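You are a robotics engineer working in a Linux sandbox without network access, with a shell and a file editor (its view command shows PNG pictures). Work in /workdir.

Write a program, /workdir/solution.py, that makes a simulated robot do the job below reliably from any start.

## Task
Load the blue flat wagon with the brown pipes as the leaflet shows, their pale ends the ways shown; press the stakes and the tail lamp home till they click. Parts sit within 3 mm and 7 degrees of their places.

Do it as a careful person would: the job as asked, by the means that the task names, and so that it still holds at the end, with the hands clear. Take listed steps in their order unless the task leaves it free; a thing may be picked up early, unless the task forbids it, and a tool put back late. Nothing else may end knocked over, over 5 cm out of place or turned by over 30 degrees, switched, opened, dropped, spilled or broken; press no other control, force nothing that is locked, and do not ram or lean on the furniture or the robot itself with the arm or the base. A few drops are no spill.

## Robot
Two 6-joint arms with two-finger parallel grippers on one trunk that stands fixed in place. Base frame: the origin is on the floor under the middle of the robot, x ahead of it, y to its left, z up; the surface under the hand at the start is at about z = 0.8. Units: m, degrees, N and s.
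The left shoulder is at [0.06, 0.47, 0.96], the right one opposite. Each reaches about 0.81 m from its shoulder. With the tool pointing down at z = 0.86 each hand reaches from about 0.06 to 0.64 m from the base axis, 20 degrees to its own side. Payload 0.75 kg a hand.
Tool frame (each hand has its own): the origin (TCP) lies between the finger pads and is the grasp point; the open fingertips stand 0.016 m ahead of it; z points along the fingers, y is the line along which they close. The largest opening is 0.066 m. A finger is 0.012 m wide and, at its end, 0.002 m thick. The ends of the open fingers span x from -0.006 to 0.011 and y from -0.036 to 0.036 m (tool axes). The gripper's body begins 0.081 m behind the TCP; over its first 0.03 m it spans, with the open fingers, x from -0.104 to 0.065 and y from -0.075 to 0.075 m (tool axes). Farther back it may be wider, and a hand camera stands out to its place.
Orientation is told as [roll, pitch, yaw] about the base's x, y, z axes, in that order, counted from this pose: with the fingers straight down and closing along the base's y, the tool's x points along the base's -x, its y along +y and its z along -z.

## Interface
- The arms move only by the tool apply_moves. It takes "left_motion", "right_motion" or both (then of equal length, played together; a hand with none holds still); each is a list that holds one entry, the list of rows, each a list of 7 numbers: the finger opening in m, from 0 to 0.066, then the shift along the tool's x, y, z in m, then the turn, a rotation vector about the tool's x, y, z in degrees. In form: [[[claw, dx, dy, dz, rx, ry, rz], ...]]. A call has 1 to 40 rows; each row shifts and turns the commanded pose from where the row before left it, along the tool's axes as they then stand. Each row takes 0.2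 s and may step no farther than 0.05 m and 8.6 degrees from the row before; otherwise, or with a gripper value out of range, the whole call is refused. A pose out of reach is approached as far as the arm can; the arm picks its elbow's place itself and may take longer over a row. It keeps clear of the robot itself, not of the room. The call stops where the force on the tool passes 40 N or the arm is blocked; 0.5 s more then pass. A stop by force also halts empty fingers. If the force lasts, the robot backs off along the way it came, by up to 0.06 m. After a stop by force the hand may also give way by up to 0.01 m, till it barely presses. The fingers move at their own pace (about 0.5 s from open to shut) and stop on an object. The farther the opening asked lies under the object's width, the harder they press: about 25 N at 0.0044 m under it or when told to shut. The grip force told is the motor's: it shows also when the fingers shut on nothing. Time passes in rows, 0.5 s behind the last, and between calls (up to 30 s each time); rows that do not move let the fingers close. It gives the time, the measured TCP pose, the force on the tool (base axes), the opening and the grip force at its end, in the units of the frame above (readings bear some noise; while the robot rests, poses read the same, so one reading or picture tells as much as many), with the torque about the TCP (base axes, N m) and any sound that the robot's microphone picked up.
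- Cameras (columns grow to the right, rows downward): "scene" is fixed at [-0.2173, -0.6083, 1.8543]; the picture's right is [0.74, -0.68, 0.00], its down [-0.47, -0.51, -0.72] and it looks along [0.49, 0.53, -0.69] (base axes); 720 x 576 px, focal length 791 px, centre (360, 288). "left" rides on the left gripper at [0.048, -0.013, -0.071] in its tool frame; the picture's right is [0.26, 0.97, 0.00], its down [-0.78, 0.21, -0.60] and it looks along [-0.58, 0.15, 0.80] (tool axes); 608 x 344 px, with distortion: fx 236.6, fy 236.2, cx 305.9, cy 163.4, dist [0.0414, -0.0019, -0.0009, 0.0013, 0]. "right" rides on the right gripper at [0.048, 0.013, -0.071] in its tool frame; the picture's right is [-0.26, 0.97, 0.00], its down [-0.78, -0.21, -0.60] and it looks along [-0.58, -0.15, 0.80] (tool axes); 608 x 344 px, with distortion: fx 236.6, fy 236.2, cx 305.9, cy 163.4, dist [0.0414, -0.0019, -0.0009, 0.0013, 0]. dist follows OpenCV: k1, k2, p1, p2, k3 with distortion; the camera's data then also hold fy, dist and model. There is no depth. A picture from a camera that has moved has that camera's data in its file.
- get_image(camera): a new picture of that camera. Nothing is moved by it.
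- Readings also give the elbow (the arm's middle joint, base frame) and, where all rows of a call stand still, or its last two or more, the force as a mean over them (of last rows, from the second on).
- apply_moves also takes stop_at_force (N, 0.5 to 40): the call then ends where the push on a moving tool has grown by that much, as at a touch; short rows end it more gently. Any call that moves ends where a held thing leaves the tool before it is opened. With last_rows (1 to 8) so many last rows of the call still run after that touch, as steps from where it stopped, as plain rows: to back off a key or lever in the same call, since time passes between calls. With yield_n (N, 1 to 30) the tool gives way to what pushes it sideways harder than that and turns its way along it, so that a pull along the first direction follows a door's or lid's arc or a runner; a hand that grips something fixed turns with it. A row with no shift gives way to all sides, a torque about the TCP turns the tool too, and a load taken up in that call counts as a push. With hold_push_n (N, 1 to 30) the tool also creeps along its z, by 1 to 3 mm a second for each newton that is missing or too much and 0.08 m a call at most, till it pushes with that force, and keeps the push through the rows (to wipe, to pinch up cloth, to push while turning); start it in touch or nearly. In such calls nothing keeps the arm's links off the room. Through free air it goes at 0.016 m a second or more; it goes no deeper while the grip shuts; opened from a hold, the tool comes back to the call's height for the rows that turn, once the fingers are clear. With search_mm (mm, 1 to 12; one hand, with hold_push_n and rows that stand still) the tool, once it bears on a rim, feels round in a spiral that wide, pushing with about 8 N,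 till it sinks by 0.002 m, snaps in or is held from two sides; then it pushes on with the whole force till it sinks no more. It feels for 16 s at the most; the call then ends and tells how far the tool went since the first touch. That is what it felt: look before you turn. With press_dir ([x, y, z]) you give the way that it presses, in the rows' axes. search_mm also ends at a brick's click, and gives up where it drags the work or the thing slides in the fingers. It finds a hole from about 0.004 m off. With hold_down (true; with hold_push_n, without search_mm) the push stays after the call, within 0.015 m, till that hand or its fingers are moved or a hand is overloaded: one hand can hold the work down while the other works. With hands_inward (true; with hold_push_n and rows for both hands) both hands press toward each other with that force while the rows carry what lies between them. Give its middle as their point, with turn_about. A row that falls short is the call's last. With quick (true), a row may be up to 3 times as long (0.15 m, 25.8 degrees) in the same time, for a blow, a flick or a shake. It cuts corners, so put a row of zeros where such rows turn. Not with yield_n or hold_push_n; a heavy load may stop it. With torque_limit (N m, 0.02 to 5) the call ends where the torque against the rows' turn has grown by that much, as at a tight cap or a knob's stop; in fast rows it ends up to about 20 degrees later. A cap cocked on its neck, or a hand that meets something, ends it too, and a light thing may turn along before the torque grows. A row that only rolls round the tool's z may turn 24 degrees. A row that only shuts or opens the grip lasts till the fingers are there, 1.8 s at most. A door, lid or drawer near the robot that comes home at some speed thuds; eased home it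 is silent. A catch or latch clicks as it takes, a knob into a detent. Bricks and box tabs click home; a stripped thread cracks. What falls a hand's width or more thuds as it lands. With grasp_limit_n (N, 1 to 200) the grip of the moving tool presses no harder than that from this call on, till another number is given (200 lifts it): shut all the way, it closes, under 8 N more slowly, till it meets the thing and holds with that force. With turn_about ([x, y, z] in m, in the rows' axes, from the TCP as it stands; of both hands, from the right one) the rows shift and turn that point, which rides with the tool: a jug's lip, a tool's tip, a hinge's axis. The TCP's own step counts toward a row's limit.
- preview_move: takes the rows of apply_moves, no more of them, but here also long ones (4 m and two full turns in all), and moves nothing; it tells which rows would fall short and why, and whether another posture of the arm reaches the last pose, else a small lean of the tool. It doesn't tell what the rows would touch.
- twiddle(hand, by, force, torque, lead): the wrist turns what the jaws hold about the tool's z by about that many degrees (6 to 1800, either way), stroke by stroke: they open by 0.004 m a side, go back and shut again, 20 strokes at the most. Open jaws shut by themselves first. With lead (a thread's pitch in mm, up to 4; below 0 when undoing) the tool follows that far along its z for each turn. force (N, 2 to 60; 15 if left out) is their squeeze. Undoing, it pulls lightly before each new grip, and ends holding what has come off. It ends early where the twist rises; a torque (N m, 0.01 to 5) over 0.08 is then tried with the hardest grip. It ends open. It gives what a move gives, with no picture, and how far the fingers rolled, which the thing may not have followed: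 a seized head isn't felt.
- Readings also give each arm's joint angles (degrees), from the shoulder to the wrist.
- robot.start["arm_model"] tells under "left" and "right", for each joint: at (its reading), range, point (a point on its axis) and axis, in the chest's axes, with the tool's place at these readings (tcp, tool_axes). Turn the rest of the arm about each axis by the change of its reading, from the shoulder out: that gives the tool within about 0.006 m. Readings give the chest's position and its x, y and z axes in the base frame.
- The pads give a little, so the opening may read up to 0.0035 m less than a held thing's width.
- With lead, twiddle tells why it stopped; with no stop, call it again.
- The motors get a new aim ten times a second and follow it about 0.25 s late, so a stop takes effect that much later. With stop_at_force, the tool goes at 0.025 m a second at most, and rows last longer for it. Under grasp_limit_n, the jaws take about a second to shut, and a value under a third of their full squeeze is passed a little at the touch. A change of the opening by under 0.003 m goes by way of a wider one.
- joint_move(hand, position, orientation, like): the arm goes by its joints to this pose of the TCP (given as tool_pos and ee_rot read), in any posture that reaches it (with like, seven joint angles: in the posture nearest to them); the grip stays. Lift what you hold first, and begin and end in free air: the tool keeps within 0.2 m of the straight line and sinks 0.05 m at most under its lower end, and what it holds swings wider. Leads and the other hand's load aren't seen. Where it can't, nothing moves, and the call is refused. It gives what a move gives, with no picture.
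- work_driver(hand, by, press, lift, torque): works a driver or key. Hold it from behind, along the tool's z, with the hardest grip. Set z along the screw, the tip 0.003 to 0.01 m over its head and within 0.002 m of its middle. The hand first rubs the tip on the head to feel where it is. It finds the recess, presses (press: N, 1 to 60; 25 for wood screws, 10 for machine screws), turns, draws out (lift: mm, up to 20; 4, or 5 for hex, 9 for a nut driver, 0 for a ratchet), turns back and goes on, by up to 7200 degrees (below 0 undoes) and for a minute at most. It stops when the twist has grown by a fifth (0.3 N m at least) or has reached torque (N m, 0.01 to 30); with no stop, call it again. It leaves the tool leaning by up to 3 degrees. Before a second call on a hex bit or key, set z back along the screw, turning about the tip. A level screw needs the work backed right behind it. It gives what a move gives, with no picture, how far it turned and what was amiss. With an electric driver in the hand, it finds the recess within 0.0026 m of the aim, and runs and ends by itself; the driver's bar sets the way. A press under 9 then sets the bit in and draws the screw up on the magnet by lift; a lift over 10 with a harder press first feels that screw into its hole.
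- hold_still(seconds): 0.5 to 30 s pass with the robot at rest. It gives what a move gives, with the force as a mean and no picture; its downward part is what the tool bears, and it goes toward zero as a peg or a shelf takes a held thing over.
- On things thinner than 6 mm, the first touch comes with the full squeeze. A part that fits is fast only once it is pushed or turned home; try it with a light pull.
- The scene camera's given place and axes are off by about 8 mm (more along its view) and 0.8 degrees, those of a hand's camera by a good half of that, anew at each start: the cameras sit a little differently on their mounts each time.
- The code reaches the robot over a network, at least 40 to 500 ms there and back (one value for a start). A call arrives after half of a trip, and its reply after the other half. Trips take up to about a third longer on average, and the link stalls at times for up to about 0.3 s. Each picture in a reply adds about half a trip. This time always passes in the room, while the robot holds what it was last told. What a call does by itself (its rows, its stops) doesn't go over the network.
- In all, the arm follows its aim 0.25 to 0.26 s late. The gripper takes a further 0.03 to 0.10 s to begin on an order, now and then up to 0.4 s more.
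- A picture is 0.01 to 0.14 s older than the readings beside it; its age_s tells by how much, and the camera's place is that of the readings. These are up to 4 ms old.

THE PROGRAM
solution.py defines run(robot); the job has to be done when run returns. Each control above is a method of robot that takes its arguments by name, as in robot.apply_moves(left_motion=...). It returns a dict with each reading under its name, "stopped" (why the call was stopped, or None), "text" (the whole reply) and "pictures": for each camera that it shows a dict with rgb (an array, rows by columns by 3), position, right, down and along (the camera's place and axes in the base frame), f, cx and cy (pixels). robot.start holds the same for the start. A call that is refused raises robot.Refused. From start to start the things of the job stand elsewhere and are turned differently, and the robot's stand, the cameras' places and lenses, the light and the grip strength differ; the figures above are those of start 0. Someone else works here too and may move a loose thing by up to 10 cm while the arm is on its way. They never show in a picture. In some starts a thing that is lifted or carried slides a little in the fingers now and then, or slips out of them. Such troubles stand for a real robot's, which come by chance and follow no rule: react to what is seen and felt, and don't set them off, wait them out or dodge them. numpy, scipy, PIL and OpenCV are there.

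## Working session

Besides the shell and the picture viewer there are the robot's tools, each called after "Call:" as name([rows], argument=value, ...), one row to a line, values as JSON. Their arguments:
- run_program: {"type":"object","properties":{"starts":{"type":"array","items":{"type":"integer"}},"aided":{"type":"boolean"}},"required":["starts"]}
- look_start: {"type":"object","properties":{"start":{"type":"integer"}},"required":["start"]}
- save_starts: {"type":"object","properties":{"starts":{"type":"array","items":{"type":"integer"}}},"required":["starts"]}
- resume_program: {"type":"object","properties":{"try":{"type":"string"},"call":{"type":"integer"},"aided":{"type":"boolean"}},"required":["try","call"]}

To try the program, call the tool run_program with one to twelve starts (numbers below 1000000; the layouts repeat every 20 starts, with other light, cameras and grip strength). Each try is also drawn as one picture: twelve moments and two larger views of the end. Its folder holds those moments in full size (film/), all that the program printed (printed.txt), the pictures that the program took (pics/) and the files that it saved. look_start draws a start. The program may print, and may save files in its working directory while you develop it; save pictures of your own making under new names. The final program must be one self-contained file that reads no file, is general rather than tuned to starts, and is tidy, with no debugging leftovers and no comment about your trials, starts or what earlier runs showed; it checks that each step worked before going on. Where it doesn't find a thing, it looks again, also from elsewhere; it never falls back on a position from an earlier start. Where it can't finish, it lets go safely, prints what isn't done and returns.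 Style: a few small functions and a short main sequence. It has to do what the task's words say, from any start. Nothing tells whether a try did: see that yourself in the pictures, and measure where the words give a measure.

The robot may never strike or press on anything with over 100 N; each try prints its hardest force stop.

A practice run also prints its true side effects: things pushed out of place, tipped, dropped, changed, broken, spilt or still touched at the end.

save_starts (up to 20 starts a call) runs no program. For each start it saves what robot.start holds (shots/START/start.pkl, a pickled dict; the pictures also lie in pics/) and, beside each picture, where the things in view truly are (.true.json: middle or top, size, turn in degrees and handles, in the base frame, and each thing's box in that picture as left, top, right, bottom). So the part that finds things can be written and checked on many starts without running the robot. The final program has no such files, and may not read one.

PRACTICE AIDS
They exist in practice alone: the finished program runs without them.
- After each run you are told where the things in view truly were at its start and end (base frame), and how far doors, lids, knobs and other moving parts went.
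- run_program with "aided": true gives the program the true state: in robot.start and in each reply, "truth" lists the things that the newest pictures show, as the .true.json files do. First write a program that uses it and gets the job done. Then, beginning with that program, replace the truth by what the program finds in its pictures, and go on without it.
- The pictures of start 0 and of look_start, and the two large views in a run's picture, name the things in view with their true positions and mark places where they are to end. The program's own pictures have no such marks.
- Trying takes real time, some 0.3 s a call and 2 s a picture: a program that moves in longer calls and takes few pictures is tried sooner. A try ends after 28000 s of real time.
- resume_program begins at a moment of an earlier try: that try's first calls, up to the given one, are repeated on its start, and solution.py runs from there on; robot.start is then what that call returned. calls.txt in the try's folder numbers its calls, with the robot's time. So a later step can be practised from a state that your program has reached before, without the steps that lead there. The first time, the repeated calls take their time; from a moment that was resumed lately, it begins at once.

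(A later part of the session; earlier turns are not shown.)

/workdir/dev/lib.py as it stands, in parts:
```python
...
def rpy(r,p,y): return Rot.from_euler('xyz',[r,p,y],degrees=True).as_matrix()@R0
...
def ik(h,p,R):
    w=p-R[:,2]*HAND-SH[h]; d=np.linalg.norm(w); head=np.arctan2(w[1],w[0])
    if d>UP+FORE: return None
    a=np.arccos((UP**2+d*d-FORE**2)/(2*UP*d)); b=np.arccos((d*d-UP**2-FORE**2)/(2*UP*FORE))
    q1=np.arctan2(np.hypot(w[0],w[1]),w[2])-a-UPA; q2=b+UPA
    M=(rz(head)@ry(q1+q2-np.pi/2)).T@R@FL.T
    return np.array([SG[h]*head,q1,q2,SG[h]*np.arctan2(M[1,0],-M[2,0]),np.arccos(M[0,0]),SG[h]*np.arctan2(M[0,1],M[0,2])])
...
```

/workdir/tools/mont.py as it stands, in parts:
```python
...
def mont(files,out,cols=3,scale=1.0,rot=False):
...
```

```bash
cd /workdir; grep -v None runs/004_start19/printed.txt | head; head -32 runs/004_start19/printed.txt | cut -c1-140; cat > dev/a1.py <<'E'
from lib import *
import matplotlib
E
python3 -c "import matplotlib; print(matplotlib.__version__)"; pip list 2>/dev/null
```

```text
[0.442 0.146 0.   ]
skip [0.442 0.066 0.9  ] 0.6182908562471213
left t 55.3 cmd [0.302 0.426 0.88 ] [0. 0. 0.] err [15.8 -7.8 23.8] [-1.8 -4.6  0.8] F [-2.7, -0.3, 5.2] w 0.0659 stopped in row 3 (left hand): the force on the tool passed its limit at 40 N (the readings are from after the stop); the commanded pose is now the measured one
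skip [ 0.402 -0.014  0.92 ] 0.6215318131046678
skip [0.402 0.046 0.94 ] 0.6513117245121549
skip [0.382 0.076 0.92 ] 0.6317090425894001
[0.442 0.146 0.   ]
jm right 2.1 [ 0.3  2.3 -5.1] None
jm left 3.3 [-2.2  3.2 -7.2] None
left t 4.4 cmd [0.322 0.146 1.   ] [0. 0. 0.] err [  1.9   2.1 -11.1] [ 1.5  1.2 -0.3] F [4.6, -4.1, 0.5] w 0.0659 None
left t 6.0 cmd [0.382 0.146 0.98 ] [0. 0. 0.] err [-4.8  2.  -8.4] [1.1 1.  0.1] F [-3.4, 3.5, -0.7] w 0.0659 None
left t 7.3 cmd [0.422 0.146 0.95 ] [0. 0. 0.] err [-4.8  3.  -8.7] [1.1 1.2 0.1] F [-3.8, 3.9, -1.1] w 0.0659 None
left t 8.7 cmd [0.442 0.146 0.92 ] [0. 0. 0.] err [-4.6  2.9 -9. ] [ 1.1  1.2 -0. ] F [-4.5, 2.7, -0.6] w 0.0659 None
left t 10.4 cmd [0.412 0.076 0.92 ] [ 0. -8.  0.] err [ -3.7   5.  -10.2] [ 1.2  1.3 -0.3] F [-3.4, 4.4, 0.1] w 0.0659 None
left t 12.2 cmd [0.402 0.181 0.92 ] [0. 0. 0.] err [ -1.2   0.9 -14.2] [1.3 1.2 0.4] F [3.8, -3.4, -0.3] w 0.0659 None
left t 14.2 cmd [0.352 0.146 0.9  ] [  0. -30.   0.] err [ -1.9   3.  -12.3] [1.3 1.4 0. ] F [2.6, -3.1, -1.1] w 0.0659 None
left t 15.6 cmd [0.372 0.096 0.89 ] [  0. -40.   0.] err [-3.3  5.9 -8.2] [1.2 1.2 0.1] F [-2.0, 4.0, 0.8] w 0.0659 None
left t 18.5 cmd [0.422 0.146 0.93 ] [  0.   0. -45.] err [-5.1  1.6 -8.2] [ 0.8  0.6 -0. ] F [-4.1, 3.8, 0.1] w 0.0659 None
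left t 21.1 cmd [0.442 0.146 0.93 ] [  0.   0. -90.] err [-5.1  1.6 -9.1] [1.  1.2 0.3] F [-3.9, 3.4, -0.6] w 0.0659 None
left t 22.5 cmd [0.442 0.096 0.92 ] [-10.   0. -90.] err [-0.6  4.5 -9.6] [ 1.   0.8 -0.3] F [-5.6, 4.6, 0.0] w 0.0659 None
skip [0.442 0.066 0.9  ] 0.6182908562471213
left t 25.1 cmd [0.342 0.096 0.9  ] [  0.   0. -45.] err [ -0.5   3.2 -15.2] [ 1.5  1.3 -0.6] F [3.3, -4.8, -1.4] w 0.0659 None
left t 26.4 cmd [0.322 0.096 0.87 ] [  0.   0. -45.] err [ -1.7   3.5 -12.3] [ 1.5  1.2 -0.1] F [2.1, -2.5, -0.9] w 0.0659 None
left t 29.0 cmd [0.322 0.106 0.87 ] [0. 0. 0.] err [ -4.6   1.8 -14.3] [ 1.5  0.9 -0.6] F [2.0, -3.2, -1.6] w 0.0659 None
left t 33.0 cmd [0.342 0.076 0.87 ] [  0.   0. -90.] err [-3.7  4.6 -8. ] [0.9 0.6 0.3] F [-2.8, 3.9, 0.5] w 0.0659 None
left t 34.4 cmd [0.342 0.046 0.9  ] [-10.   0. -90.] err [ -4.6   4.3 -10. ] [1.3 0.1 0. ] F [-4.7, 3.9, -0.7] w 0.0659 None
left t 38.6 cmd [0.392 0.106 0.96 ] [0. 0. 0.] err [ -3.8   0.6 -19.9] [ 1.8  1.6 -0.6] F [3.5, -3.2, -0.3] w 0.0659 None
left t 41.4 cmd [0.412 0.106 0.96 ] [ 0.  0. 50.] err [-4.4  1.1 -9.6] [ 1.   1.1 -0.5] F [-1.8, 2.8, -1.0] w 0.0659 None
left t 43.8 cmd [0.432 0.126 0.93 ] [ 0.  0. 90.] err [-2.5 -0.3 -5.5] [ 0.4  0.6 -0.7] F [-1.1, 1.4, 0.8] w 0.0659 None
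left t 47.8 cmd [0.312 0.146 0.96 ] [0. 0. 0.] err [  3.3   2.9 -11.5] [1.4 1.1 1.1] F [2.7, -4.2, -0.7] w 0.0659 None
left t 49.7 cmd [0.292 0.276 0.95 ] [0. 0. 0.] err [-0.4 -0.1 -5.1] [1.  1.1 0.3] F [3.0, -1.9, 0.7] w 0.0659 None
left t 51.1 cmd [0.292 0.306 0.93 ] [0. 0. 0.] err [-1.6  0.3 -5.5] [0.9 1.1 0.2] F [2.2, -2.2, -0.2] w 0.0659 None
left t 52.9 cmd [0.302 0.406 0.95 ] [0. 0. 0.] err [-1.3 -2.7 -4.2] [0.4 0.9 0.3] F [3.7, -2.5, -0.7] w 0.0659 None
left t 55.3 cmd [0.302 0.426 0.88 ] [0. 0. 0.] err [15.8 -7.8 23.8] [-1.8 -4.6  0.8] F [-2.7, -0.3, 5.2] w 0.0659 stopped in row 3 (left han
left t 57.1 cmd [0.302 0.426 1.   ] [0. 0. 0.] err [ 2.  -5.  20.6] [-1.5 -4.   0.4] F [0.3, -1.1, -2.5] w 0.0659 None
left t 60.1 cmd [0.302 0.146 1.05 ] [0. 0. 0.] err [ 5.8  1.6 29.9] [-0.9 -4.8  0.8] F [-2.6, 4.0, -2.5] w 0.0659 None
left t 62.5 cmd [0.422 0.146 0.96 ] [0. 0. 0.] err [11.3 -0.8 41.9] [-0.6 -4.5  1.1] F [-4.0, 3.0, -1.9] w 0.0659 None
left t 63.4 cmd [0.4226 0.1453 0.9632] [ 0.2 -0.8  0.5] err [12.2 -0.1 38.9] [-0.7 -4.   0.8] F [-3.7, 3.4, -2.0] w 0.0659 NoneTraceback (most recent call last):
  File "<string>", line 1, in <module>
    import matplotlib; print(matplotlib.__version__)
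    ^^^^^^^^^^^^^^^^^
ModuleNotFoundError: No module named 'matplotlib'
```

```bash
cd /workdir/dev; cat > plot.py <<'E'
import cv2,numpy as np
def scat(panels,out='/tmp/a.png',cols=3,W=460,H=320):
    ims=[]
    for title,series in panels:
        im=np.full((H,W,3),255,np.uint8)
        X=np.concatenate([np.asarray(s[0],float) for s in series]);Y=np.concatenate([np.asarray(s[1],float) for s in series])
        x0,x1,y0,y1=X.min(),X.max()+1e-9,Y.min(),Y.max()+1e-9
        f=lambda x,y:(int(45+(x-x0)/(x1-x0)*(W-55)),int(H-22-(y-y0)/(y1-y0)*(H-45)))
        for t in np.linspace(0,1,5):
            cv2.line(im,f(x0,y0+t*(y1-y0)),f(x1,y0+t*(y1-y0)),(225,)*3); cv2.putText(im,'%.2f'%(y0+t*(y1-y0)),(0,f(x0,y0+t*(y1-y0))[1]),0,0.38,0)
            cv2.putText(im,'%.2f'%(x0+t*(x1-x0)),(f(x0+t*(x1-x0),y0)[0]-25,H-5),0,0.38,0)
        for s,c in zip(series,[(200,0,0),(0,0,220),(0,150,0),(150,0,150),(0,150,200),(0,0,0)]*9):
            P=[f(x,y) for x,y in zip(s[0],s[1])]
            for p in P: cv2.circle(im,p,2,c,-1)
            if len(s)>2: cv2.polylines(im,[np.array(P)],False,c)
        cv2.putText(im,title,(50,14),0,0.5,0); ims.append(im)
    while len(ims)%cols: ims.append(np.full((H,W,3),255,np.uint8))
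    cv2.imwrite(out,np.vstack([np.hstack(ims[i:i+cols]) for i in range(0,len(ims),cols)]))
E
cat > a1.py <<'E'
from lib import *; from plot import *
log=pickle.load(open('../runs/004_start3/log.pkl','rb'))
QC=[];QM=[]
for i,(n,k,r) in enumerate(log):
    if n=='cmd' and k['h']=='left':
        m=log[i-1][2]; QC.append(ik('left',*r)); QM.append(ik('left',np.array(m['left_tool_pos']),rpy(*m['left_ee_rot'])))
QC=np.degrees(QC);QM=np.degrees(QM)
P=[]
for j in range(6):
    x=np.clip(QC[1:,j]-QM[:-1,j],-4,4); y=(QM-QC)[1:,j]
    P.append((f'j{j} err vs (cmd - prev meas)',[(x[:27],y[:27]),(x[27:57],y[27:57]),(x[57:],y[57:])]))
scat(P)
E
python3 a1.py
```

```text
(no output)
```

View /tmp/a.png

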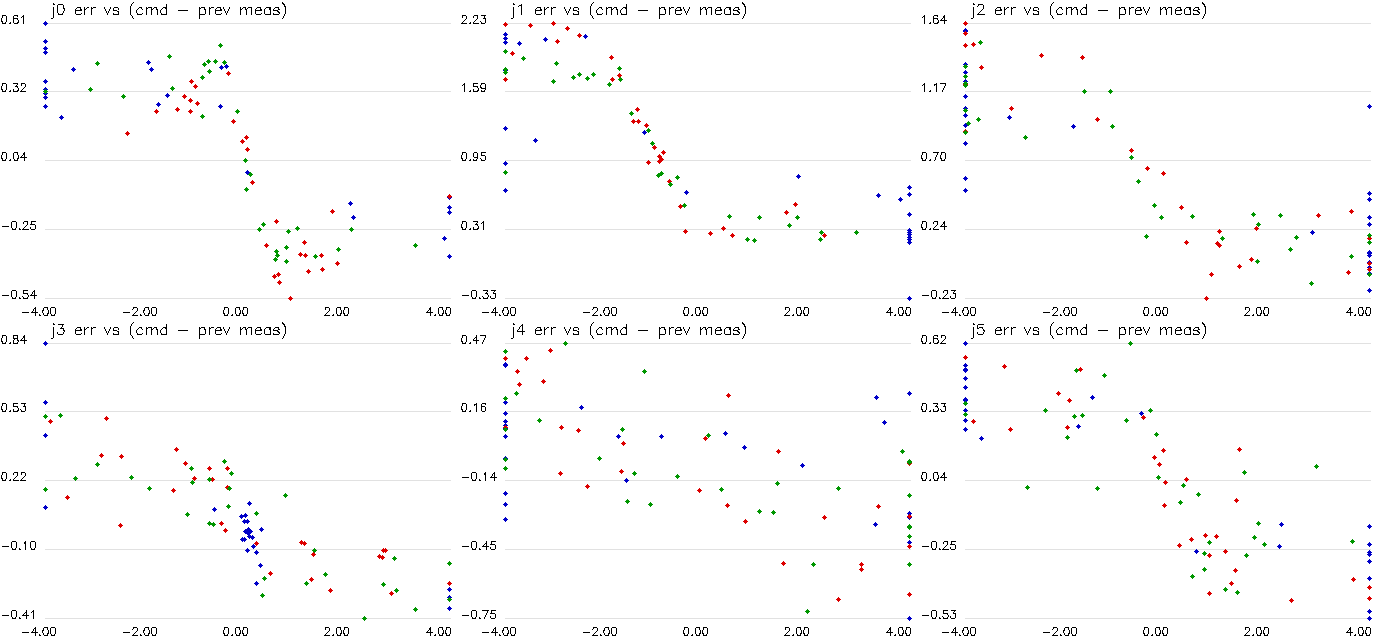

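```bash
cd /workdir/dev; cat > vis0.py <<'E'
from lib import *
def Kof(c): return np.array([[c['f'],0,c['cx']],[0,c.get('fy',c['f']),c['cy']],[0,0,1]]),np.array(c.get('dist',np.zeros(5)),float)
def pics(run,cam=None):
    log=pickle.load(open(f'/workdir/runs/{run}/log.pkl','rb')); out={}; last=log[0][2]; n=0
    for nm,k,r in log:
        if nm in('cmd','note'): continue
        if nm!='start': n+=1
        if 'left_tool_pos' in r: last=r
        for cn,c in r.get('pictures',{}).items():
            if cam is None or cn==cam: out[n+1 if n else 0]=dict(c,cam=cn,read=last,truth=r.get('truth'))
    return out
def pose_of(c): return np.array([c['right'],c['down'],c['along']]).T,np.array(c['position'])
def proj(c,R,p,P):
    K,D=Kof(c); X=(np.atleast_2d(P)-p)@R
    return cv2.projectPoints(X,np.zeros(3),np.zeros(3),K,D)[0][:,0]
def ortho(c,R,p,z,x0,x1,y0,y1,res):
    X,Y=np.meshgrid(np.arange(x0,x1,res),np.arange(y0,y1,res),indexing='ij')
    uv=proj(c,R,p,np.stack([X.ravel(),Y.ravel(),np.full(X.size,z)],1)).reshape(*X.shape,2).astype(np.float32)
    return cv2.remap(c['rgb'][:,:,::-1],uv[...,0],uv[...,1],cv2.INTER_CUBIC)
E
cat > a2.py <<'E'
from vis0 import *
from scipy.optimize import least_squares
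P=pics('003_start3','left')
A=[(19,np.array([(548,22),(1025,140),(527,458),(917,510)])/2.6-0.3,(213/2.6,186/2.6)),(30,(np.array([(640,1396),(660,999),(941,1414),(1095,1082)])-[0,894])/2.6-0.3,(759/2.6,(1515-894)/2.6))]
W=np.array([0.442,0.096,0])
def pts(b): return W+np.array([[-.038,-b,.877],[-.038,b,.877],[.038,-b,.877],[.038,b,.877]])
def res(x):
    out=[]
    for i,(n,uv,l) in enumerate(A):
        R,p=pose_of(P[n]); R=Rot.from_rotvec(x[3+6*i:6+6*i]).as_matrix()@R; p=p+x[6+6*i:9+6*i]
        out+=list((proj(P[n],R,p,np.vstack([pts(x[0]),W+[0,x[1],x[2]]]))-np.vstack([uv,l])).ravel())
    return out
s=least_squares(res,[0.045,-0.1,0.867]+[0]*12); print(s.x[:3],s.fun.round(1)); x=s.x
ims=[]
for i,(n,uv,l) in enumerate(A):
    print(np.degrees(x[3+6*i:6+6*i]),x[6+6*i:9+6*i])
    R,p=pose_of(P[n]); R=Rot.from_rotvec(x[3+6*i:6+6*i]).as_matrix()@R; p=p+x[6+6*i:9+6*i]
    im=ortho(P[n],R,p,x[2],W[0]-0.06,W[0]+0.06,W[1]-0.14,W[1]+0.14,0.0002)
    for y in range(-14,14): cv2.line(im,(700+y*50,0),(700+y*50,12),(0,255,255)); cv2.putText(im,str(y*10),(700+y*50-10,24),0,0.4,(0,255,255))
    for y in range(-6,6): cv2.line(im,(0,300+y*50),(12,300+y*50),(0,255,255))
    ims.append(im)
cv2.imwrite('/tmp/a.png',np.vstack(ims))
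E
python3 a2.py
```

```text
Traceback (most recent call last):
  File "/workdir/dev/a2.py", line 13, in <module>
    s=least_squares(res,[0.045,-0.1,0.867]+[0]*12); print(s.x[:3],s.fun.round(1)); x=s.x
  File "/workdir/dev/a2.py", line 10, in res
    R,p=pose_of(P[n]); R=Rot.from_rotvec(x[3+6*i:6+6*i]).as_matrix()@R; p=p+x[6+6*i:9+6*i]
                ~^^^
KeyError: 19
```

View /tmp/a.png

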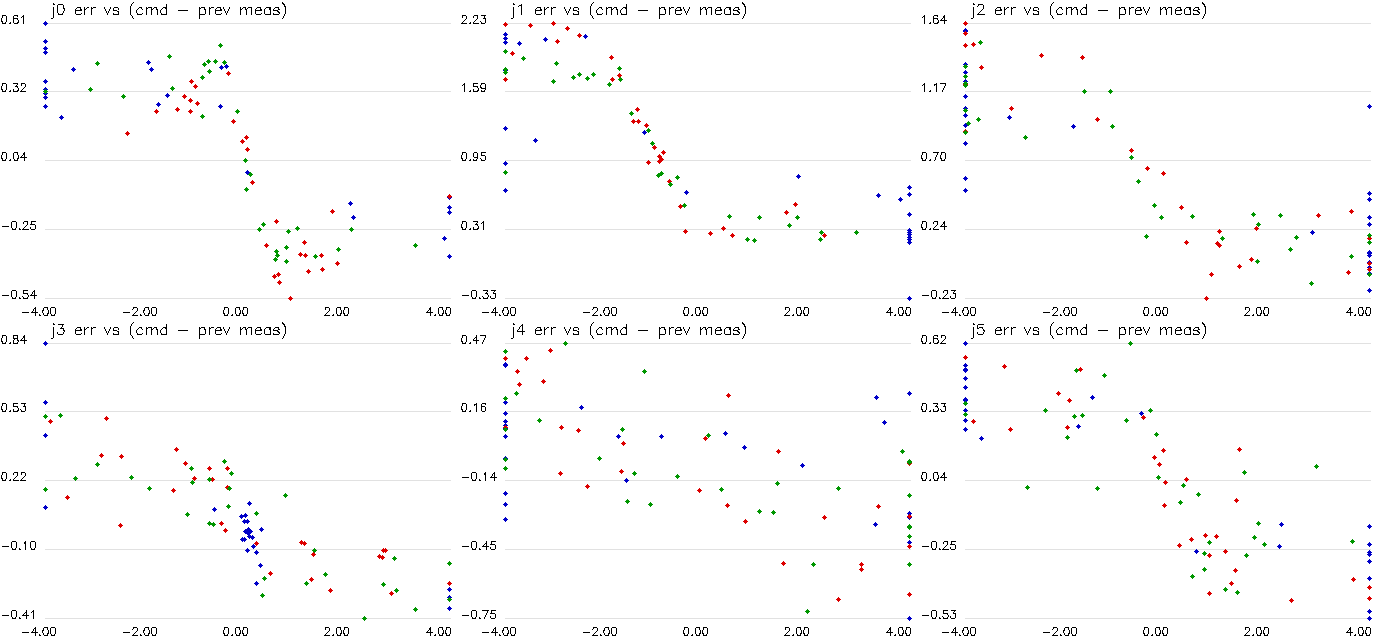

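```bash
cd /workdir/dev; python3 - <<'E'
import re
s=open('vis0.py').read()
s=s.replace("""            if cam is None or cn==cam: out[n+1 if n else 0]=dict(c,cam=cn,read=last,truth=r.get('truth'))
    return out""","""            if (cam is None or cn==cam) and nm!='start': L.setdefault(cn,[]).append(dict(c,cam=cn,read=last,truth=r.get('truth')))
    for cn in L:
        fs=sorted(f for f in os.listdir(f'/workdir/runs/{run}/pics') if f.endswith(cn+'.png') and not f.startswith('000'))
        for f,c in zip(fs,L[cn]): out[int(f.split('_')[0])]=c
    return out""").replace("out={};","out={}; L={};")
open('vis0.py','w').write(s)
E
python3 a2.py
```

```text
[ 0.04150885 -0.10061218  0.86416825] [ 0.5 -0.1  0.4 -0.  -0.5 -1.1 -0.3  0.1 -0.3  1.  -0.6 -0.2  0.3  0.6
  0.9  0.4 -0.2 -0.6 -0.6 -0.4]
[ 0.03000201 -2.70651888 -2.27241799] [-0.00199264 -0.00161363 -0.00474261]
[ 1.74739687 -1.74652052 -3.61046976] [ 0.00136571 -0.00946088  0.00143729]
```

View /tmp/a.png

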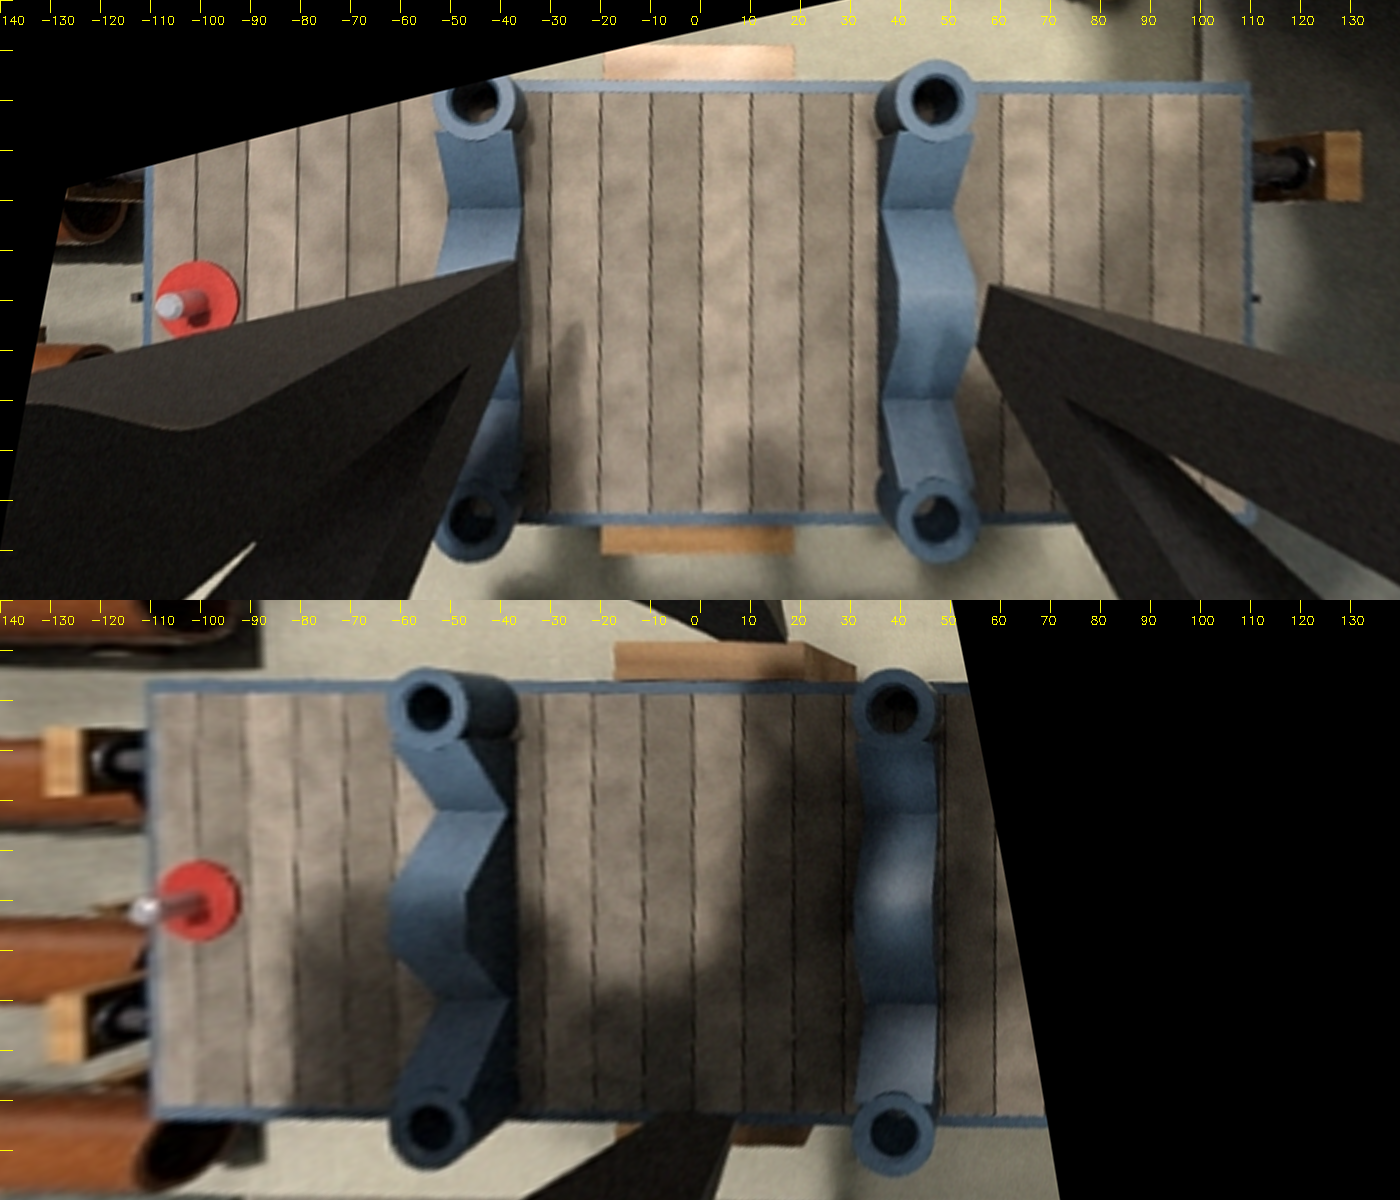

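```bash
cd /workdir/dev; cat > trk0.py <<'E'
from vis0 import *
from scipy.ndimage import gaussian_filter1d
def project(c,X):
    k1,k2,p1,p2,k3=c['dist']; z=np.maximum(X[...,2],1e-3); x,y=X[...,0]/z,X[...,1]/z; r=np.minimum(x*x+y*y,4); s=1+k1*r+k2*r*r
    return np.stack([c['cx']+c['f']*(x*s+2*p1*x*y+p2*(r+2*x*x)),c['cy']+c['fy']*(y*s+2*p2*x*y+p1*(r+2*y*y))],-1)
# kinds: colour weights, order
BLUE,DARK,RED,LINE=0,1,2,3
KW=np.array([[-1,0,1],[-1/3,-1/3,-1/3],[1,-1,0],[1/3,1/3,1/3.]]); KS=np.array([0.5,0.5,0.7,0.12])
def seg(a,b,n,kind,step=0.004):
    a,b=np.array(a,float),np.array(b,float); m=max(1,int(np.linalg.norm(b-a)/step)) if step<1 else int(step)
    t=(np.arange(m)+.5)/m
    return np.hstack([a+t[:,None]*(b-a),np.tile((b-a)/np.linalg.norm(b-a),(m,1)),np.tile(n,(m,1)),np.full((m,1),kind)])
def circ(c,r,kind,m=16):
    a=np.arange(m)*2*np.pi/m; u=np.stack([np.cos(a),np.sin(a),0*a],1)
    return np.hstack([c+r*u,np.cross([0,0,1],u),-u,np.full((m,1),kind)])
G0=dict(b=42,zd=864,xi=42,xo=44,yi=109,yo=110,pitch=10,ph=0,rh=4.3,ro=7,ly=-100,lr=8,lz=864.3,zt=877,a=38)
def model(G):
    g={k:v/1000 for k,v in G.items()}; z=g['zd']; E=[]
    for s in(-1,1):
        for y0,y1,m in[(-.105,-.055,12),(-.03,.03,15),(.055,.105,12)]:
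            E+=[seg([s*g['xi'],y0,z],[s*g['xi'],y1,z],[s,0,0],BLUE,m),seg([s*g['xo'],y0,z],[s*g['xo'],y1,z],[-s,0,0],BLUE,m)]
        E+=[seg([-.04,s*g['yi'],z],[.04,s*g['yi'],z],[0,s,0],BLUE),seg([-.04,s*g['yo'],z],[.04,s*g['yo'],z],[0,-s,0],BLUE)]
        for t in(-1,1):
            c=np.array([t*g['a'],s*g['b'],g['zt']]); E+=[circ(c,g['rh'],DARK,20),circ(c,g['ro'],BLUE,20)]
    for k in range(-10,11):
        if abs(k) not in(4,5): y=k*g['pitch']+g['ph']; E.append(seg([-.04,y,z],[.04,y,z],[0,1,0],LINE,12))
    E.append(circ(np.array([0,g['ly'],g['lz']]),g['lr'],RED,20))
    return np.vstack(E)
def prep(c):
    c['log']=np.log(cv2.GaussianBlur(c['rgb'].astype(np.float32),(0,0),0.5)+12)
def profiles(c,E,R,p,L):
    uv=project(c,(E[:,:3]-p)@R); tg=project(c,(E[:,:3]+1e-4*E[:,3:6]-p)@R)-uv; tg/=np.linalg.norm(tg,axis=1,keepdims=True)+1e-12
    n=np.stack([-tg[:,1],tg[:,0]],1); n*=np.sign(((project(c,(E[:,:3]+1e-4*E[:,6:9]-p)@R)-uv)*n).sum(1))[:,None]
    t=np.arange(-L-3,L+3.1,0.5); pr=0
    for k in(-1.2,0,1.2):
        xy=(uv[:,None]+t[None,:,None]*n[:,None]+k*tg[:,None]).astype(np.float32)
        pr=pr+cv2.remap(c['log'],xy[...,0],xy[...,1],cv2.INTER_LINEAR,borderMode=cv2.BORDER_REPLICATE)/3
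    kind=E[:,9].astype(int); f=np.einsum('nmc,nc->nm',pr,KW[kind])
    r=np.where((kind==LINE)[:,None],gaussian_filter1d(f,1.5,axis=1,order=2)*10,gaussian_filter1d(f,1.2,axis=1,order=1)*6)/KS[kind][:,None]
    ok=(uv[:,0]>2)&(uv[:,0]<605)&(uv[:,1]>2)&(uv[:,1]<341)&(((E[:,:3]-p)@R)[:,2]>0.02)
    ok&=pr[:,len(t)//2-6:len(t)//2+7].mean(2).max(1)>np.log(12+45)
    return uv,n,t[6:-6],r[:,6:-6],ok
def jac(c,P,R,p,n):
    X=(P-p)@R; J=[]; u=project(c,X)
    for i in range(3): J.append(((project(c,(P-p-1e-5*np.eye(3)[i])@R)-u)*n).sum(1)/1e-5)
    J=np.array(J).T
    return np.hstack([J,np.cross(P-p,J)])
def track(c,E,R,p,sig=(5,4,3,2,2,1.5,1.2,1,1,0.8,0.8,0.8)):
    for s in sig:
        uv,n,t,r,ok=profiles(c,E,R,p,int(3*s+1)); r=np.clip(r,0,None)
        peak=(r>=np.roll(r,1,1))&(r>=np.roll(r,-1,1)); peak[:,[0,-1]]=False
        den=np.roll(r,1,1)+np.roll(r,-1,1)-2*r
        tt=t+0.5*np.where(peak,0.5*(np.roll(r,1,1)-np.roll(r,-1,1))/np.minimum(den,-1e-9),0)
        w=peak*np.minimum(r,0.7)**2*np.exp(-0.5*(tt/s)**2)*ok[:,None]
        res=(w*tt).sum(1)/(w.sum(1)+1e-9); wt=w.sum(1)/(w.sum(1)+0.15)
        J=jac(c,E[:,:3],R,p,n); H=J.T@(J*wt[:,None])+np.diag([1e4]*3+[1e2]*3)
        dx=np.linalg.solve(H,J.T@(wt*res)); p=p+dx[:3]; R=Rot.from_rotvec(dx[3:]).as_matrix()@R
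    return R,p,dict(uv=uv,n=n,res=res,wt=wt,ok=ok,J=J,H=H)
def draw(c,i,k=2):
    im=cv2.resize(c['rgb'][:,:,::-1],None,fx=k,fy=k,interpolation=cv2.INTER_CUBIC)
    for u,w,o in zip(i['uv'],i['wt'],i['ok']):
        if o: cv2.circle(im,tuple(((u+.5)*k-.5).round().astype(int)),1,(0,255,0) if w>0.3 else (0,0,255),-1)
    return im
E
cat > a3.py <<'E'
from trk0 import *
import sys
sys.path.insert(0,'../tools'); from mont import mont
W=np.array([0.442,0.096,0]); E=model(G0); out={}; ims=[]
rng=np.random.default_rng(0)
for run,W in [('004_start3',[0.442,0.096,0]),('004_start19',[0.442,0.146,0])]:
  P=pics(run,'left'); rv=np.radians([0.8,-2.2,-3]) if run[-1]=='3' else np.zeros(3); dp=np.zeros(3)
  for n,c in P.items():
    prep(c); R0_,p0=pose_of(c); p0=p0-W; tcp=np.array(c['read']['left_tool_pos'])-W; best=None
    for k in range(8 if out and list(out)[-1][0]==run else 60):
        f=(k>0)*(1 if out and list(out)[-1][0]==run else 2.5)
        Q=Rot.from_rotvec(rv+f*rng.normal(size=3)*0.015).as_matrix()
        R,p,i=track(c,E,Q@R0_,tcp+Q@(p0-tcp)+dp+f*rng.normal(size=3)*0.003)
        if best is None or i['wt'].sum()>best[2]['wt'].sum(): best=R,p,i
    R,p,i=best; Q=R@R0_.T; d=p+Q@(tcp-p0)-tcp; frac=i['wt'].sum()/max(1,i['ok'].sum())
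    print(n,tcp.round(3),np.round(c['read']['left_ee_rot']),'sum %.0f frac %.2f rms %.2f'%(i['wt'].sum(),frac,np.sqrt((i['wt']*i['res']**2).sum()/(i['wt'].sum()+1e-9))),(d*1e3).round(1),np.degrees(Rot.from_matrix(Q).as_rotvec()).round(2))
    if frac>0.3 and i['wt'].sum()>60: rv=Rot.from_matrix(Q).as_rotvec(); dp=d; out[run,n]=(R,p,W)
    if len(ims)<4: ims.append(draw(c,i,1.5))
pickle.dump(out,open('poses.pkl','wb')); mont(ims,'/tmp/a.png',2)
E
time python3 a3.py
```

```text
4 [-0.118  0.001  0.984] [2. 1. 0.] sum 256 frac 0.54 rms 0.55 [ 3.2 -1.8 -1.9] [ 0.44 -2.75 -2.96]
7 [-0.064  0.002  0.972] [1. 1. 0.] sum 258 frac 0.55 rms 0.57 [ 3.2 -1.5 -1. ] [ 0.62 -2.44 -3.06]
9 [-0.025  0.003  0.941] [1. 1. 0.] sum 271 frac 0.59 rms 0.63 [ 3.1 -1.6 -0.8] [ 0.74 -2.39 -3.1 ]
11 [-0.005  0.002  0.911] [1. 1. 0.] sum 234 frac 0.57 rms 0.65 [ 3.1 -1.9 -0.9] [ 0.8  -2.52 -3.23]
13 [-0.033 -0.067  0.909] [ 1. -7. -0.] sum 222 frac 0.52 rms 0.65 [ 1.8 -2.9  0.8] [ 0.57 -2.4  -3.3 ]
15 [-0.042  0.036  0.903] [2. 1. 0.] sum 175 frac 0.54 rms 0.58 [ 3.9 -1.9 -1.3] [ 0.83 -2.16 -3.55]
18 [-0.091  0.003  0.884] [  2. -29.  -1.] sum 178 frac 0.45 rms 0.65 [-1.1 -7.1  6. ] [ 1.04 -0.25 -4.09]
20 [-0.072 -0.043  0.881] [  2. -39.  -1.] sum 165 frac 0.41 rms 0.62 [-3.3 -7.5  6. ] [ 1.16 -0.63 -4.25]
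22 [-0.025  0.001  0.92 ] [  0.   1. -45.] sum 254 frac 0.60 rms 0.58 [ 2.9 -5.  -1.2] [ 0.82 -2.05 -3.31]
25 [-0.006  0.     0.92 ] [ -1.   1. -90.] sum 236 frac 0.60 rms 0.54 [-0.4 -6.8 -0.8] [ 1.25 -2.33 -3.06]
27 [-0.1   -0.047  0.881] [  0.   2. -45.] sum 88 frac 0.50 rms 0.59 [ 1.7 -6.1 -1.6] [ 0.42 -2.25 -3.42]
29 [-0.121 -0.045  0.852] [  0.   2. -45.] sum 101 frac 0.59 rms 0.56 [ 0.5 -5.6 -0.7] [ 0.11 -1.74 -3.78]
32 [-0.125 -0.038  0.852] [ 2.  1. -1.] sum 144 frac 0.49 rms 0.54 [ 1.8 -2.6 -0.6] [ 0.08 -1.75 -3.94]
34 [-0.105 -0.067  0.861] [ -1.   1. -90.] sum 25 frac 0.46 rms 0.73 [-2.9 -3.8  3.6] [ 0.2   1.62 -6.26]
36 [-0.104 -0.098  0.888] [-10.   1. -90.] sum 24 frac 0.68 rms 0.28 [-2.2 -7.7 -5.4] [ 0.65 -4.17 -2.37]
39 [-0.055 -0.039  0.935] [ 2.  2. -0.] sum 246 frac 0.53 rms 0.60 [ 2.8 -2.3 -1.2] [ 0.49 -2.33 -3.02]
41 [-0.035 -0.041  0.95 ] [ 2. -0. 49.] sum 310 frac 0.60 rms 0.58 [ 1.4  1.  -0.2] [ 0.37 -1.95 -2.91]
43 [-0.014 -0.021  0.916] [ 1. -1. 89.] sum 236 frac 0.58 rms 0.60 [-1.6  2.  -0.2] [ 0.12 -2.35 -3.08]
46 [-0.129  0.003  0.945] [2. 1. 1.] sum 277 frac 0.53 rms 0.59 [ 3.5 -2.  -1.9] [ 0.4  -2.63 -3.33]
48 [-0.153  0.128  0.942] [1. 1. 0.] sum 161 frac 0.51 rms 0.67 [ 5.2 -0.5  0.3] [ 0.66 -1.73 -3.7 ]
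50 [-0.153  0.159  0.924] [1. 1. 0.] sum 112 frac 0.50 rms 0.67 [ 5.7  0.2 -0.3] [ 0.76 -1.52 -4.06]
52 [-0.142  0.258  0.944] [0. 1. 0.] sum 34 frac 0.49 rms 0.71 [-13.9   4.8  17.4] [ 4.56 -2.1  -2.4 ]
55 [-0.144  0.279  0.88 ] [0. 0. 0.] sum 0 frac 0.01 rms 0.26 [ 2.6 -2.3  6.5] [ 0.26 -0.1  -6.18]
57 [-0.145  0.28   0.99 ] [ 1.  2. -0.] sum 33 frac 0.44 rms 0.65 [ -8.6   8.3 -16.8] [ 1.08 -6.76 -3.26]
59 [-0.14   0.003  1.041] [ 1.  1. -0.] sum 278 frac 0.51 rms 0.59 [ 1.1 -1.2 -3.3] [ 0.35 -3.37 -2.77]
63 [-0.022  0.002  0.952] [1. 0. 0.] sum 277 frac 0.60 rms 0.66 [ 3.5 -1.8 -0.7] [ 0.8  -2.34 -3.05]
68 [-0.024  0.011  0.944] [ 3. -0.  1.] sum 265 frac 0.59 rms 0.64 [ 3.6 -1.8 -0.5] [ 0.81 -2.18 -3.11]
72 [-0.027  0.006  0.943] [ 3. -0.  2.] sum 274 frac 0.59 rms 0.63 [ 3.2 -1.7 -0.4] [ 0.8  -2.33 -3.12]
76 [-0.017  0.012  0.943] [ 2. -0. -1.] sum 269 frac 0.59 rms 0.67 [ 3.9 -1.9 -0.4] [ 0.82 -2.21 -3.12]
81 [-0.009  0.009  0.968] [-1.  0.  2.] sum 295 frac 0.62 rms 0.59 [ 2.9 -1.5 -0.8] [ 0.86 -2.49 -2.98]
85 [-0.023  0.018  0.951] [1. 2. 2.] sum 282 frac 0.59 rms 0.63 [ 3.5 -1.5 -1.1] [ 0.89 -2.26 -3.05]
90 [-0.031  0.008  0.95 ] [1. 1. 0.] sum 281 frac 0.59 rms 0.61 [ 3.2 -1.4 -0.8] [ 0.71 -2.55 -3.18]
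94 [-0.026  0.008  0.944] [-0.  0.  0.] sum 275 frac 0.58 rms 0.63 [ 3.1 -1.9 -0.9] [ 0.84 -2.5  -3.16]
99 [-0.03   0.013  0.938] [1. 0. 2.] sum 269 frac 0.58 rms 0.62 [ 3.2 -1.5 -0.7] [ 0.73 -2.53 -3.28]
103 [-0.029  0.008  0.948] [ 0.  1. -2.] sum 270 frac 0.59 rms 0.63 [ 3.2 -1.8 -1.2] [ 0.72 -2.49 -3.12]
109 [-0.142 -0.     0.948] [2. 1. 1.] sum 294 frac 0.53 rms 0.58 [ 3.2 -1.9 -2.3] [ 0.43 -2.76 -3.44]
113 [-0.143  0.005  0.944] [ 1. -1.  1.] sum 286 frac 0.53 rms 0.61 [ 3.5 -2.3 -0.9] [ 0.38 -2.43 -3.41]
118 [-0.138  0.012  0.944] [ 5.  1. -2.] sum 283 frac 0.54 rms 0.58 [ 3.9 -2.3 -2.2] [ 0.27 -2.49 -3.32]
122 [-0.149 -0.002  0.928] [ 0. -3. -2.] sum 308 frac 0.53 rms 0.64 [ 3.4 -2.5 -0.2] [ 0.32 -2.23 -3.68]
127 [-0.138  0.007  0.948] [ 2. -0.  0.] sum 280 frac 0.53 rms 0.57 [ 3.4 -1.9 -2. ] [ 0.3  -2.61 -3.38]
131 [-0.13   0.019  0.938] [-1. -1. -0.] sum 266 frac 0.53 rms 0.60 [ 3.5 -2.1 -1.9] [ 0.51 -2.72 -3.39]
136 [-0.14   0.008  0.918] [-0.  2.  1.] sum 284 frac 0.53 rms 0.64 [ 3.6 -1.8 -0.9] [ 0.2  -2.   -3.49]
140 [-0.139  0.01   0.94 ] [ 2.  0. -0.] sum 282 frac 0.53 rms 0.60 [ 3.6 -2.5 -1.9] [ 0.37 -2.5  -3.35]
145 [-0.138  0.002  0.952] [ 0.  1. -0.] sum 295 frac 0.53 rms 0.57 [ 2.9 -1.9 -2.5] [ 0.43 -2.89 -3.32]
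149 [-0.132 -0.005  0.953] [-1.  1. -0.] sum 296 frac 0.54 rms 0.58 [ 3.2 -1.9 -2.3] [ 0.44 -2.85 -3.32]
4 [-0.118  0.002  0.989] [ 2.  1. -0.] sum 244 frac 0.50 rms 0.57 [-4.6  1.9 -9.7] [-3.9   1.51  0.57]
7 [-0.065  0.002  0.972] [1. 1. 0.] sum 242 frac 0.51 rms 0.65 [-2.4  2.  -8. ] [-4.16  1.84  0.57]
9 [-0.025  0.003  0.941] [1. 1. 0.] sum 267 frac 0.55 rms 0.71 [-1.6  2.  -8.2] [-4.36  1.72  0.51]
11 [-0.005  0.003  0.911] [1. 1. 0.] sum 232 frac 0.54 rms 0.66 [-0.9  1.8 -8.2] [-4.37  1.73  0.85]
13 [-0.034 -0.065  0.91 ] [ 1. -7. -0.] sum 170 frac 0.46 rms 0.63 [-0.   3.6 -7.9] [-3.93  2.47  0.62]
16 [-0.041  0.036  0.906] [1. 1. 0.] sum 161 frac 0.46 rms 0.68 [-1.5  1.3 -8.4] [-4.09  1.67  1.38]
18 [-0.092  0.003  0.888] [  2. -29.  -1.] sum 116 frac 0.34 rms 0.61 [ 2.5 -1.3 -9.1] [-2.47  3.8   2.55]
20 [-0.073 -0.044  0.882] [  2. -39.  -1.] sum 127 frac 0.35 rms 0.53 [  6.8   2.  -11.1] [-1.74  2.57  2.43]
23 [-0.025  0.002  0.922] [  0.   1. -45.] sum 128 frac 0.29 rms 0.69 [  9.7  -2.1 -10.7] [-2.28  7.23  3.21]
25 [-0.005  0.002  0.921] [ -1.   1. -90.] sum 226 frac 0.54 rms 0.58 [-1.8 -0.7 -7.7] [-4.35  3.18  0.66]
27 [-0.001 -0.045  0.91 ] [-11.   1. -90.] sum 159 frac 0.57 rms 0.48 [-3.1 -0.5 -5.7] [-4.8   3.38  0.22]
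30 [-0.1   -0.047  0.885] [  0.   2. -46.] sum 69 frac 0.41 rms 0.62 [-1.7 -0.2 -7.9] [-4.17  2.75  1.38]
32 [-0.122 -0.046  0.858] [  0.   2. -45.] sum 24 frac 0.35 rms 0.72 [-5.9  4.4 -9.6] [-2.59 -0.74  1.79]
34 [-0.125 -0.038  0.856] [ 2.  1. -1.] sum 60 frac 0.53 rms 0.36 [-1.7  2.  -7.9] [-3.73  2.47  1.3 ]
37 [-0.104 -0.065  0.862] [ -1.   1. -90.] sum 15 frac 0.49 rms 0.66 [-9.3  2.1 -4.1] [-1.32  2.64  2.25]
39 [-0.105 -0.096  0.89 ] [-10.   1. -90.] sum 11 frac 0.67 rms 0.22 [-4.7 -3.3 -6.9] [-3.34  1.8   1.78]
42 [-0.054 -0.039  0.94 ] [ 2.  2. -1.] sum 220 frac 0.50 rms 0.62 [-2.4  2.  -7.7] [-4.14  1.63  0.57]
44 [-0.034 -0.039  0.95 ] [ 2. -0. 50.] sum 288 frac 0.57 rms 0.61 [-2.6  3.2 -7. ] [-3.53  2.15  0.27]
47 [-0.013 -0.02   0.924] [ 1. -0. 89.] sum 220 frac 0.54 rms 0.61 [-3.2  2.5 -7.2] [-3.44  2.17  0.73]
49 [-0.127  0.003  0.948] [1. 1. 1.] sum 251 frac 0.49 rms 0.57 [-2.8  1.1 -9.3] [-3.78  1.85  1.17]
52 [-0.15   0.13   0.945] [1. 1. 0.] sum 94 frac 0.46 rms 0.60 [ -3.5  -1.7 -10.9] [-4.05  1.15  1.74]
54 [-0.152  0.16   0.924] [1. 1. 0.] sum 63 frac 0.50 rms 0.72 [  1.7  -1.5 -13. ] [-5.29  1.79  1.51]
56 [-0.141  0.257  0.946] [0. 1. 0.] sum 0 frac 0.00 rms 0.00 [  1.7  -1.5 -13. ] [-5.29  1.79  1.51]
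59 [-0.124  0.272  0.904] [-2. -5.  1.] sum 0 frac 0.00 rms 0.00 [  1.7  -1.5 -13. ] [-5.29  1.79  1.51]
61 [-0.138  0.275  1.021] [-2. -4.  0.] sum 114 frac 0.47 rms 0.57 [-4.7 -3.5 -4.7] [-4.05 -0.83  0.78]
63 [-0.134  0.002  1.08 ] [-1. -5.  1.] sum 268 frac 0.43 rms 0.67 [-5.9  2.4 -9.7] [-3.44  1.65 -0.64]
67 [-7.000e-03 -1.000e-03  1.002e+00] [-1. -5.  1.] sum 307 frac 0.59 rms 0.62 [-0.6  3.  -8.4] [-4.36  1.85 -0.12]
72 [-0.009  0.008  0.995] [ 1. -5.  2.] sum 300 frac 0.59 rms 0.63 [-1.   3.3 -8.8] [-4.35  1.78 -0.04]
76 [-0.011  0.001  0.994] [ 1. -6.  3.] sum 300 frac 0.58 rms 0.63 [-0.6  3.3 -8.9] [-4.22  1.96 -0.03]
81 [-0.003  0.008  0.998] [ 0. -6.  0.] sum 283 frac 0.59 rms 0.62 [-0.2  3.2 -8.8] [-4.36  1.9   0.02]
85 [0.002 0.005 1.019] [-3. -5.  2.] sum 276 frac 0.60 rms 0.60 [-0.8  2.5 -8.1] [-4.36  1.45 -0.23]
90 [-0.008  0.016  1.006] [-2. -4.  2.] sum 301 frac 0.59 rms 0.64 [-1.   2.6 -8.4] [-4.49  1.57 -0.08]
94 [-0.016  0.004  1.   ] [-1. -5.  1.] sum 326 frac 0.58 rms 0.66 [ 0.   2.3 -8.3] [-4.22  2.07  0.06]
99 [-0.012  0.003  0.998] [-2. -6.  1.] sum 309 frac 0.57 rms 0.65 [ 0.2  2.8 -8.4] [-4.39  1.93  0.07]
104 [-0.015  0.008  0.992] [-1. -6.  2.] sum 304 frac 0.57 rms 0.66 [-0.   2.7 -8.5] [-4.27  2.04  0.17]
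108 [-0.015  0.003  0.999] [-1. -5. -1.] sum 327 frac 0.57 rms 0.66 [-0.1  2.4 -8.3] [-4.33  2.1   0.03]
114 [-0.126 -0.007  0.989] [-1. -5.  2.] sum 255 frac 0.49 rms 0.59 [ -3.5   2.  -10.9] [-3.58  1.45  0.62]
119 [-0.127 -0.001  0.986] [-1. -7.  2.] sum 254 frac 0.49 rms 0.60 [ -3.    2.  -10.7] [-3.53  1.51  0.77]
123 [-0.123  0.006  0.984] [ 4. -5. -1.] sum 230 frac 0.48 rms 0.63 [ -3.5   3.2 -10.9] [-3.78  1.68  0.66]
128 [-0.132 -0.008  0.97 ] [-2. -9. -1.] sum 265 frac 0.49 rms 0.56 [ -1.4   2.2 -10.8] [-3.26  1.8   0.98]
132 [-0.124  0.002  0.988] [ 0. -6.  1.] sum 248 frac 0.48 rms 0.59 [ -3.3   2.5 -10.9] [-3.68  1.47  0.58]
137 [-0.115  0.015  0.981] [-2. -6.  1.] sum 232 frac 0.49 rms 0.61 [ -2.3   1.5 -10.2] [-3.77  1.41  0.84]
141 [-0.12   0.001  0.962] [-3. -4.  2.] sum 253 frac 0.49 rms 0.58 [-2.1  1.1 -9.6] [-3.69  1.58  1.03]
146 [-0.123  0.004  0.979] [-1. -5.  0.] sum 248 frac 0.48 rms 0.60 [ -3.1   1.9 -10.8] [-3.67  1.5   0.75]
150 [-0.122 -0.002  0.993] [-2. -5.  0.] sum 253 frac 0.49 rms 0.60 [ -3.2   1.7 -10.5] [-3.64  1.43  0.6 ]
154 [-0.116 -0.01   0.997] [-3. -5.  1.] sum 250 frac 0.50 rms 0.58 [ -3.3   1.9 -10.1] [-3.72  1.4   0.46]
real	0m41.732s
user	0m41.517s
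sys	0m0.265s
```

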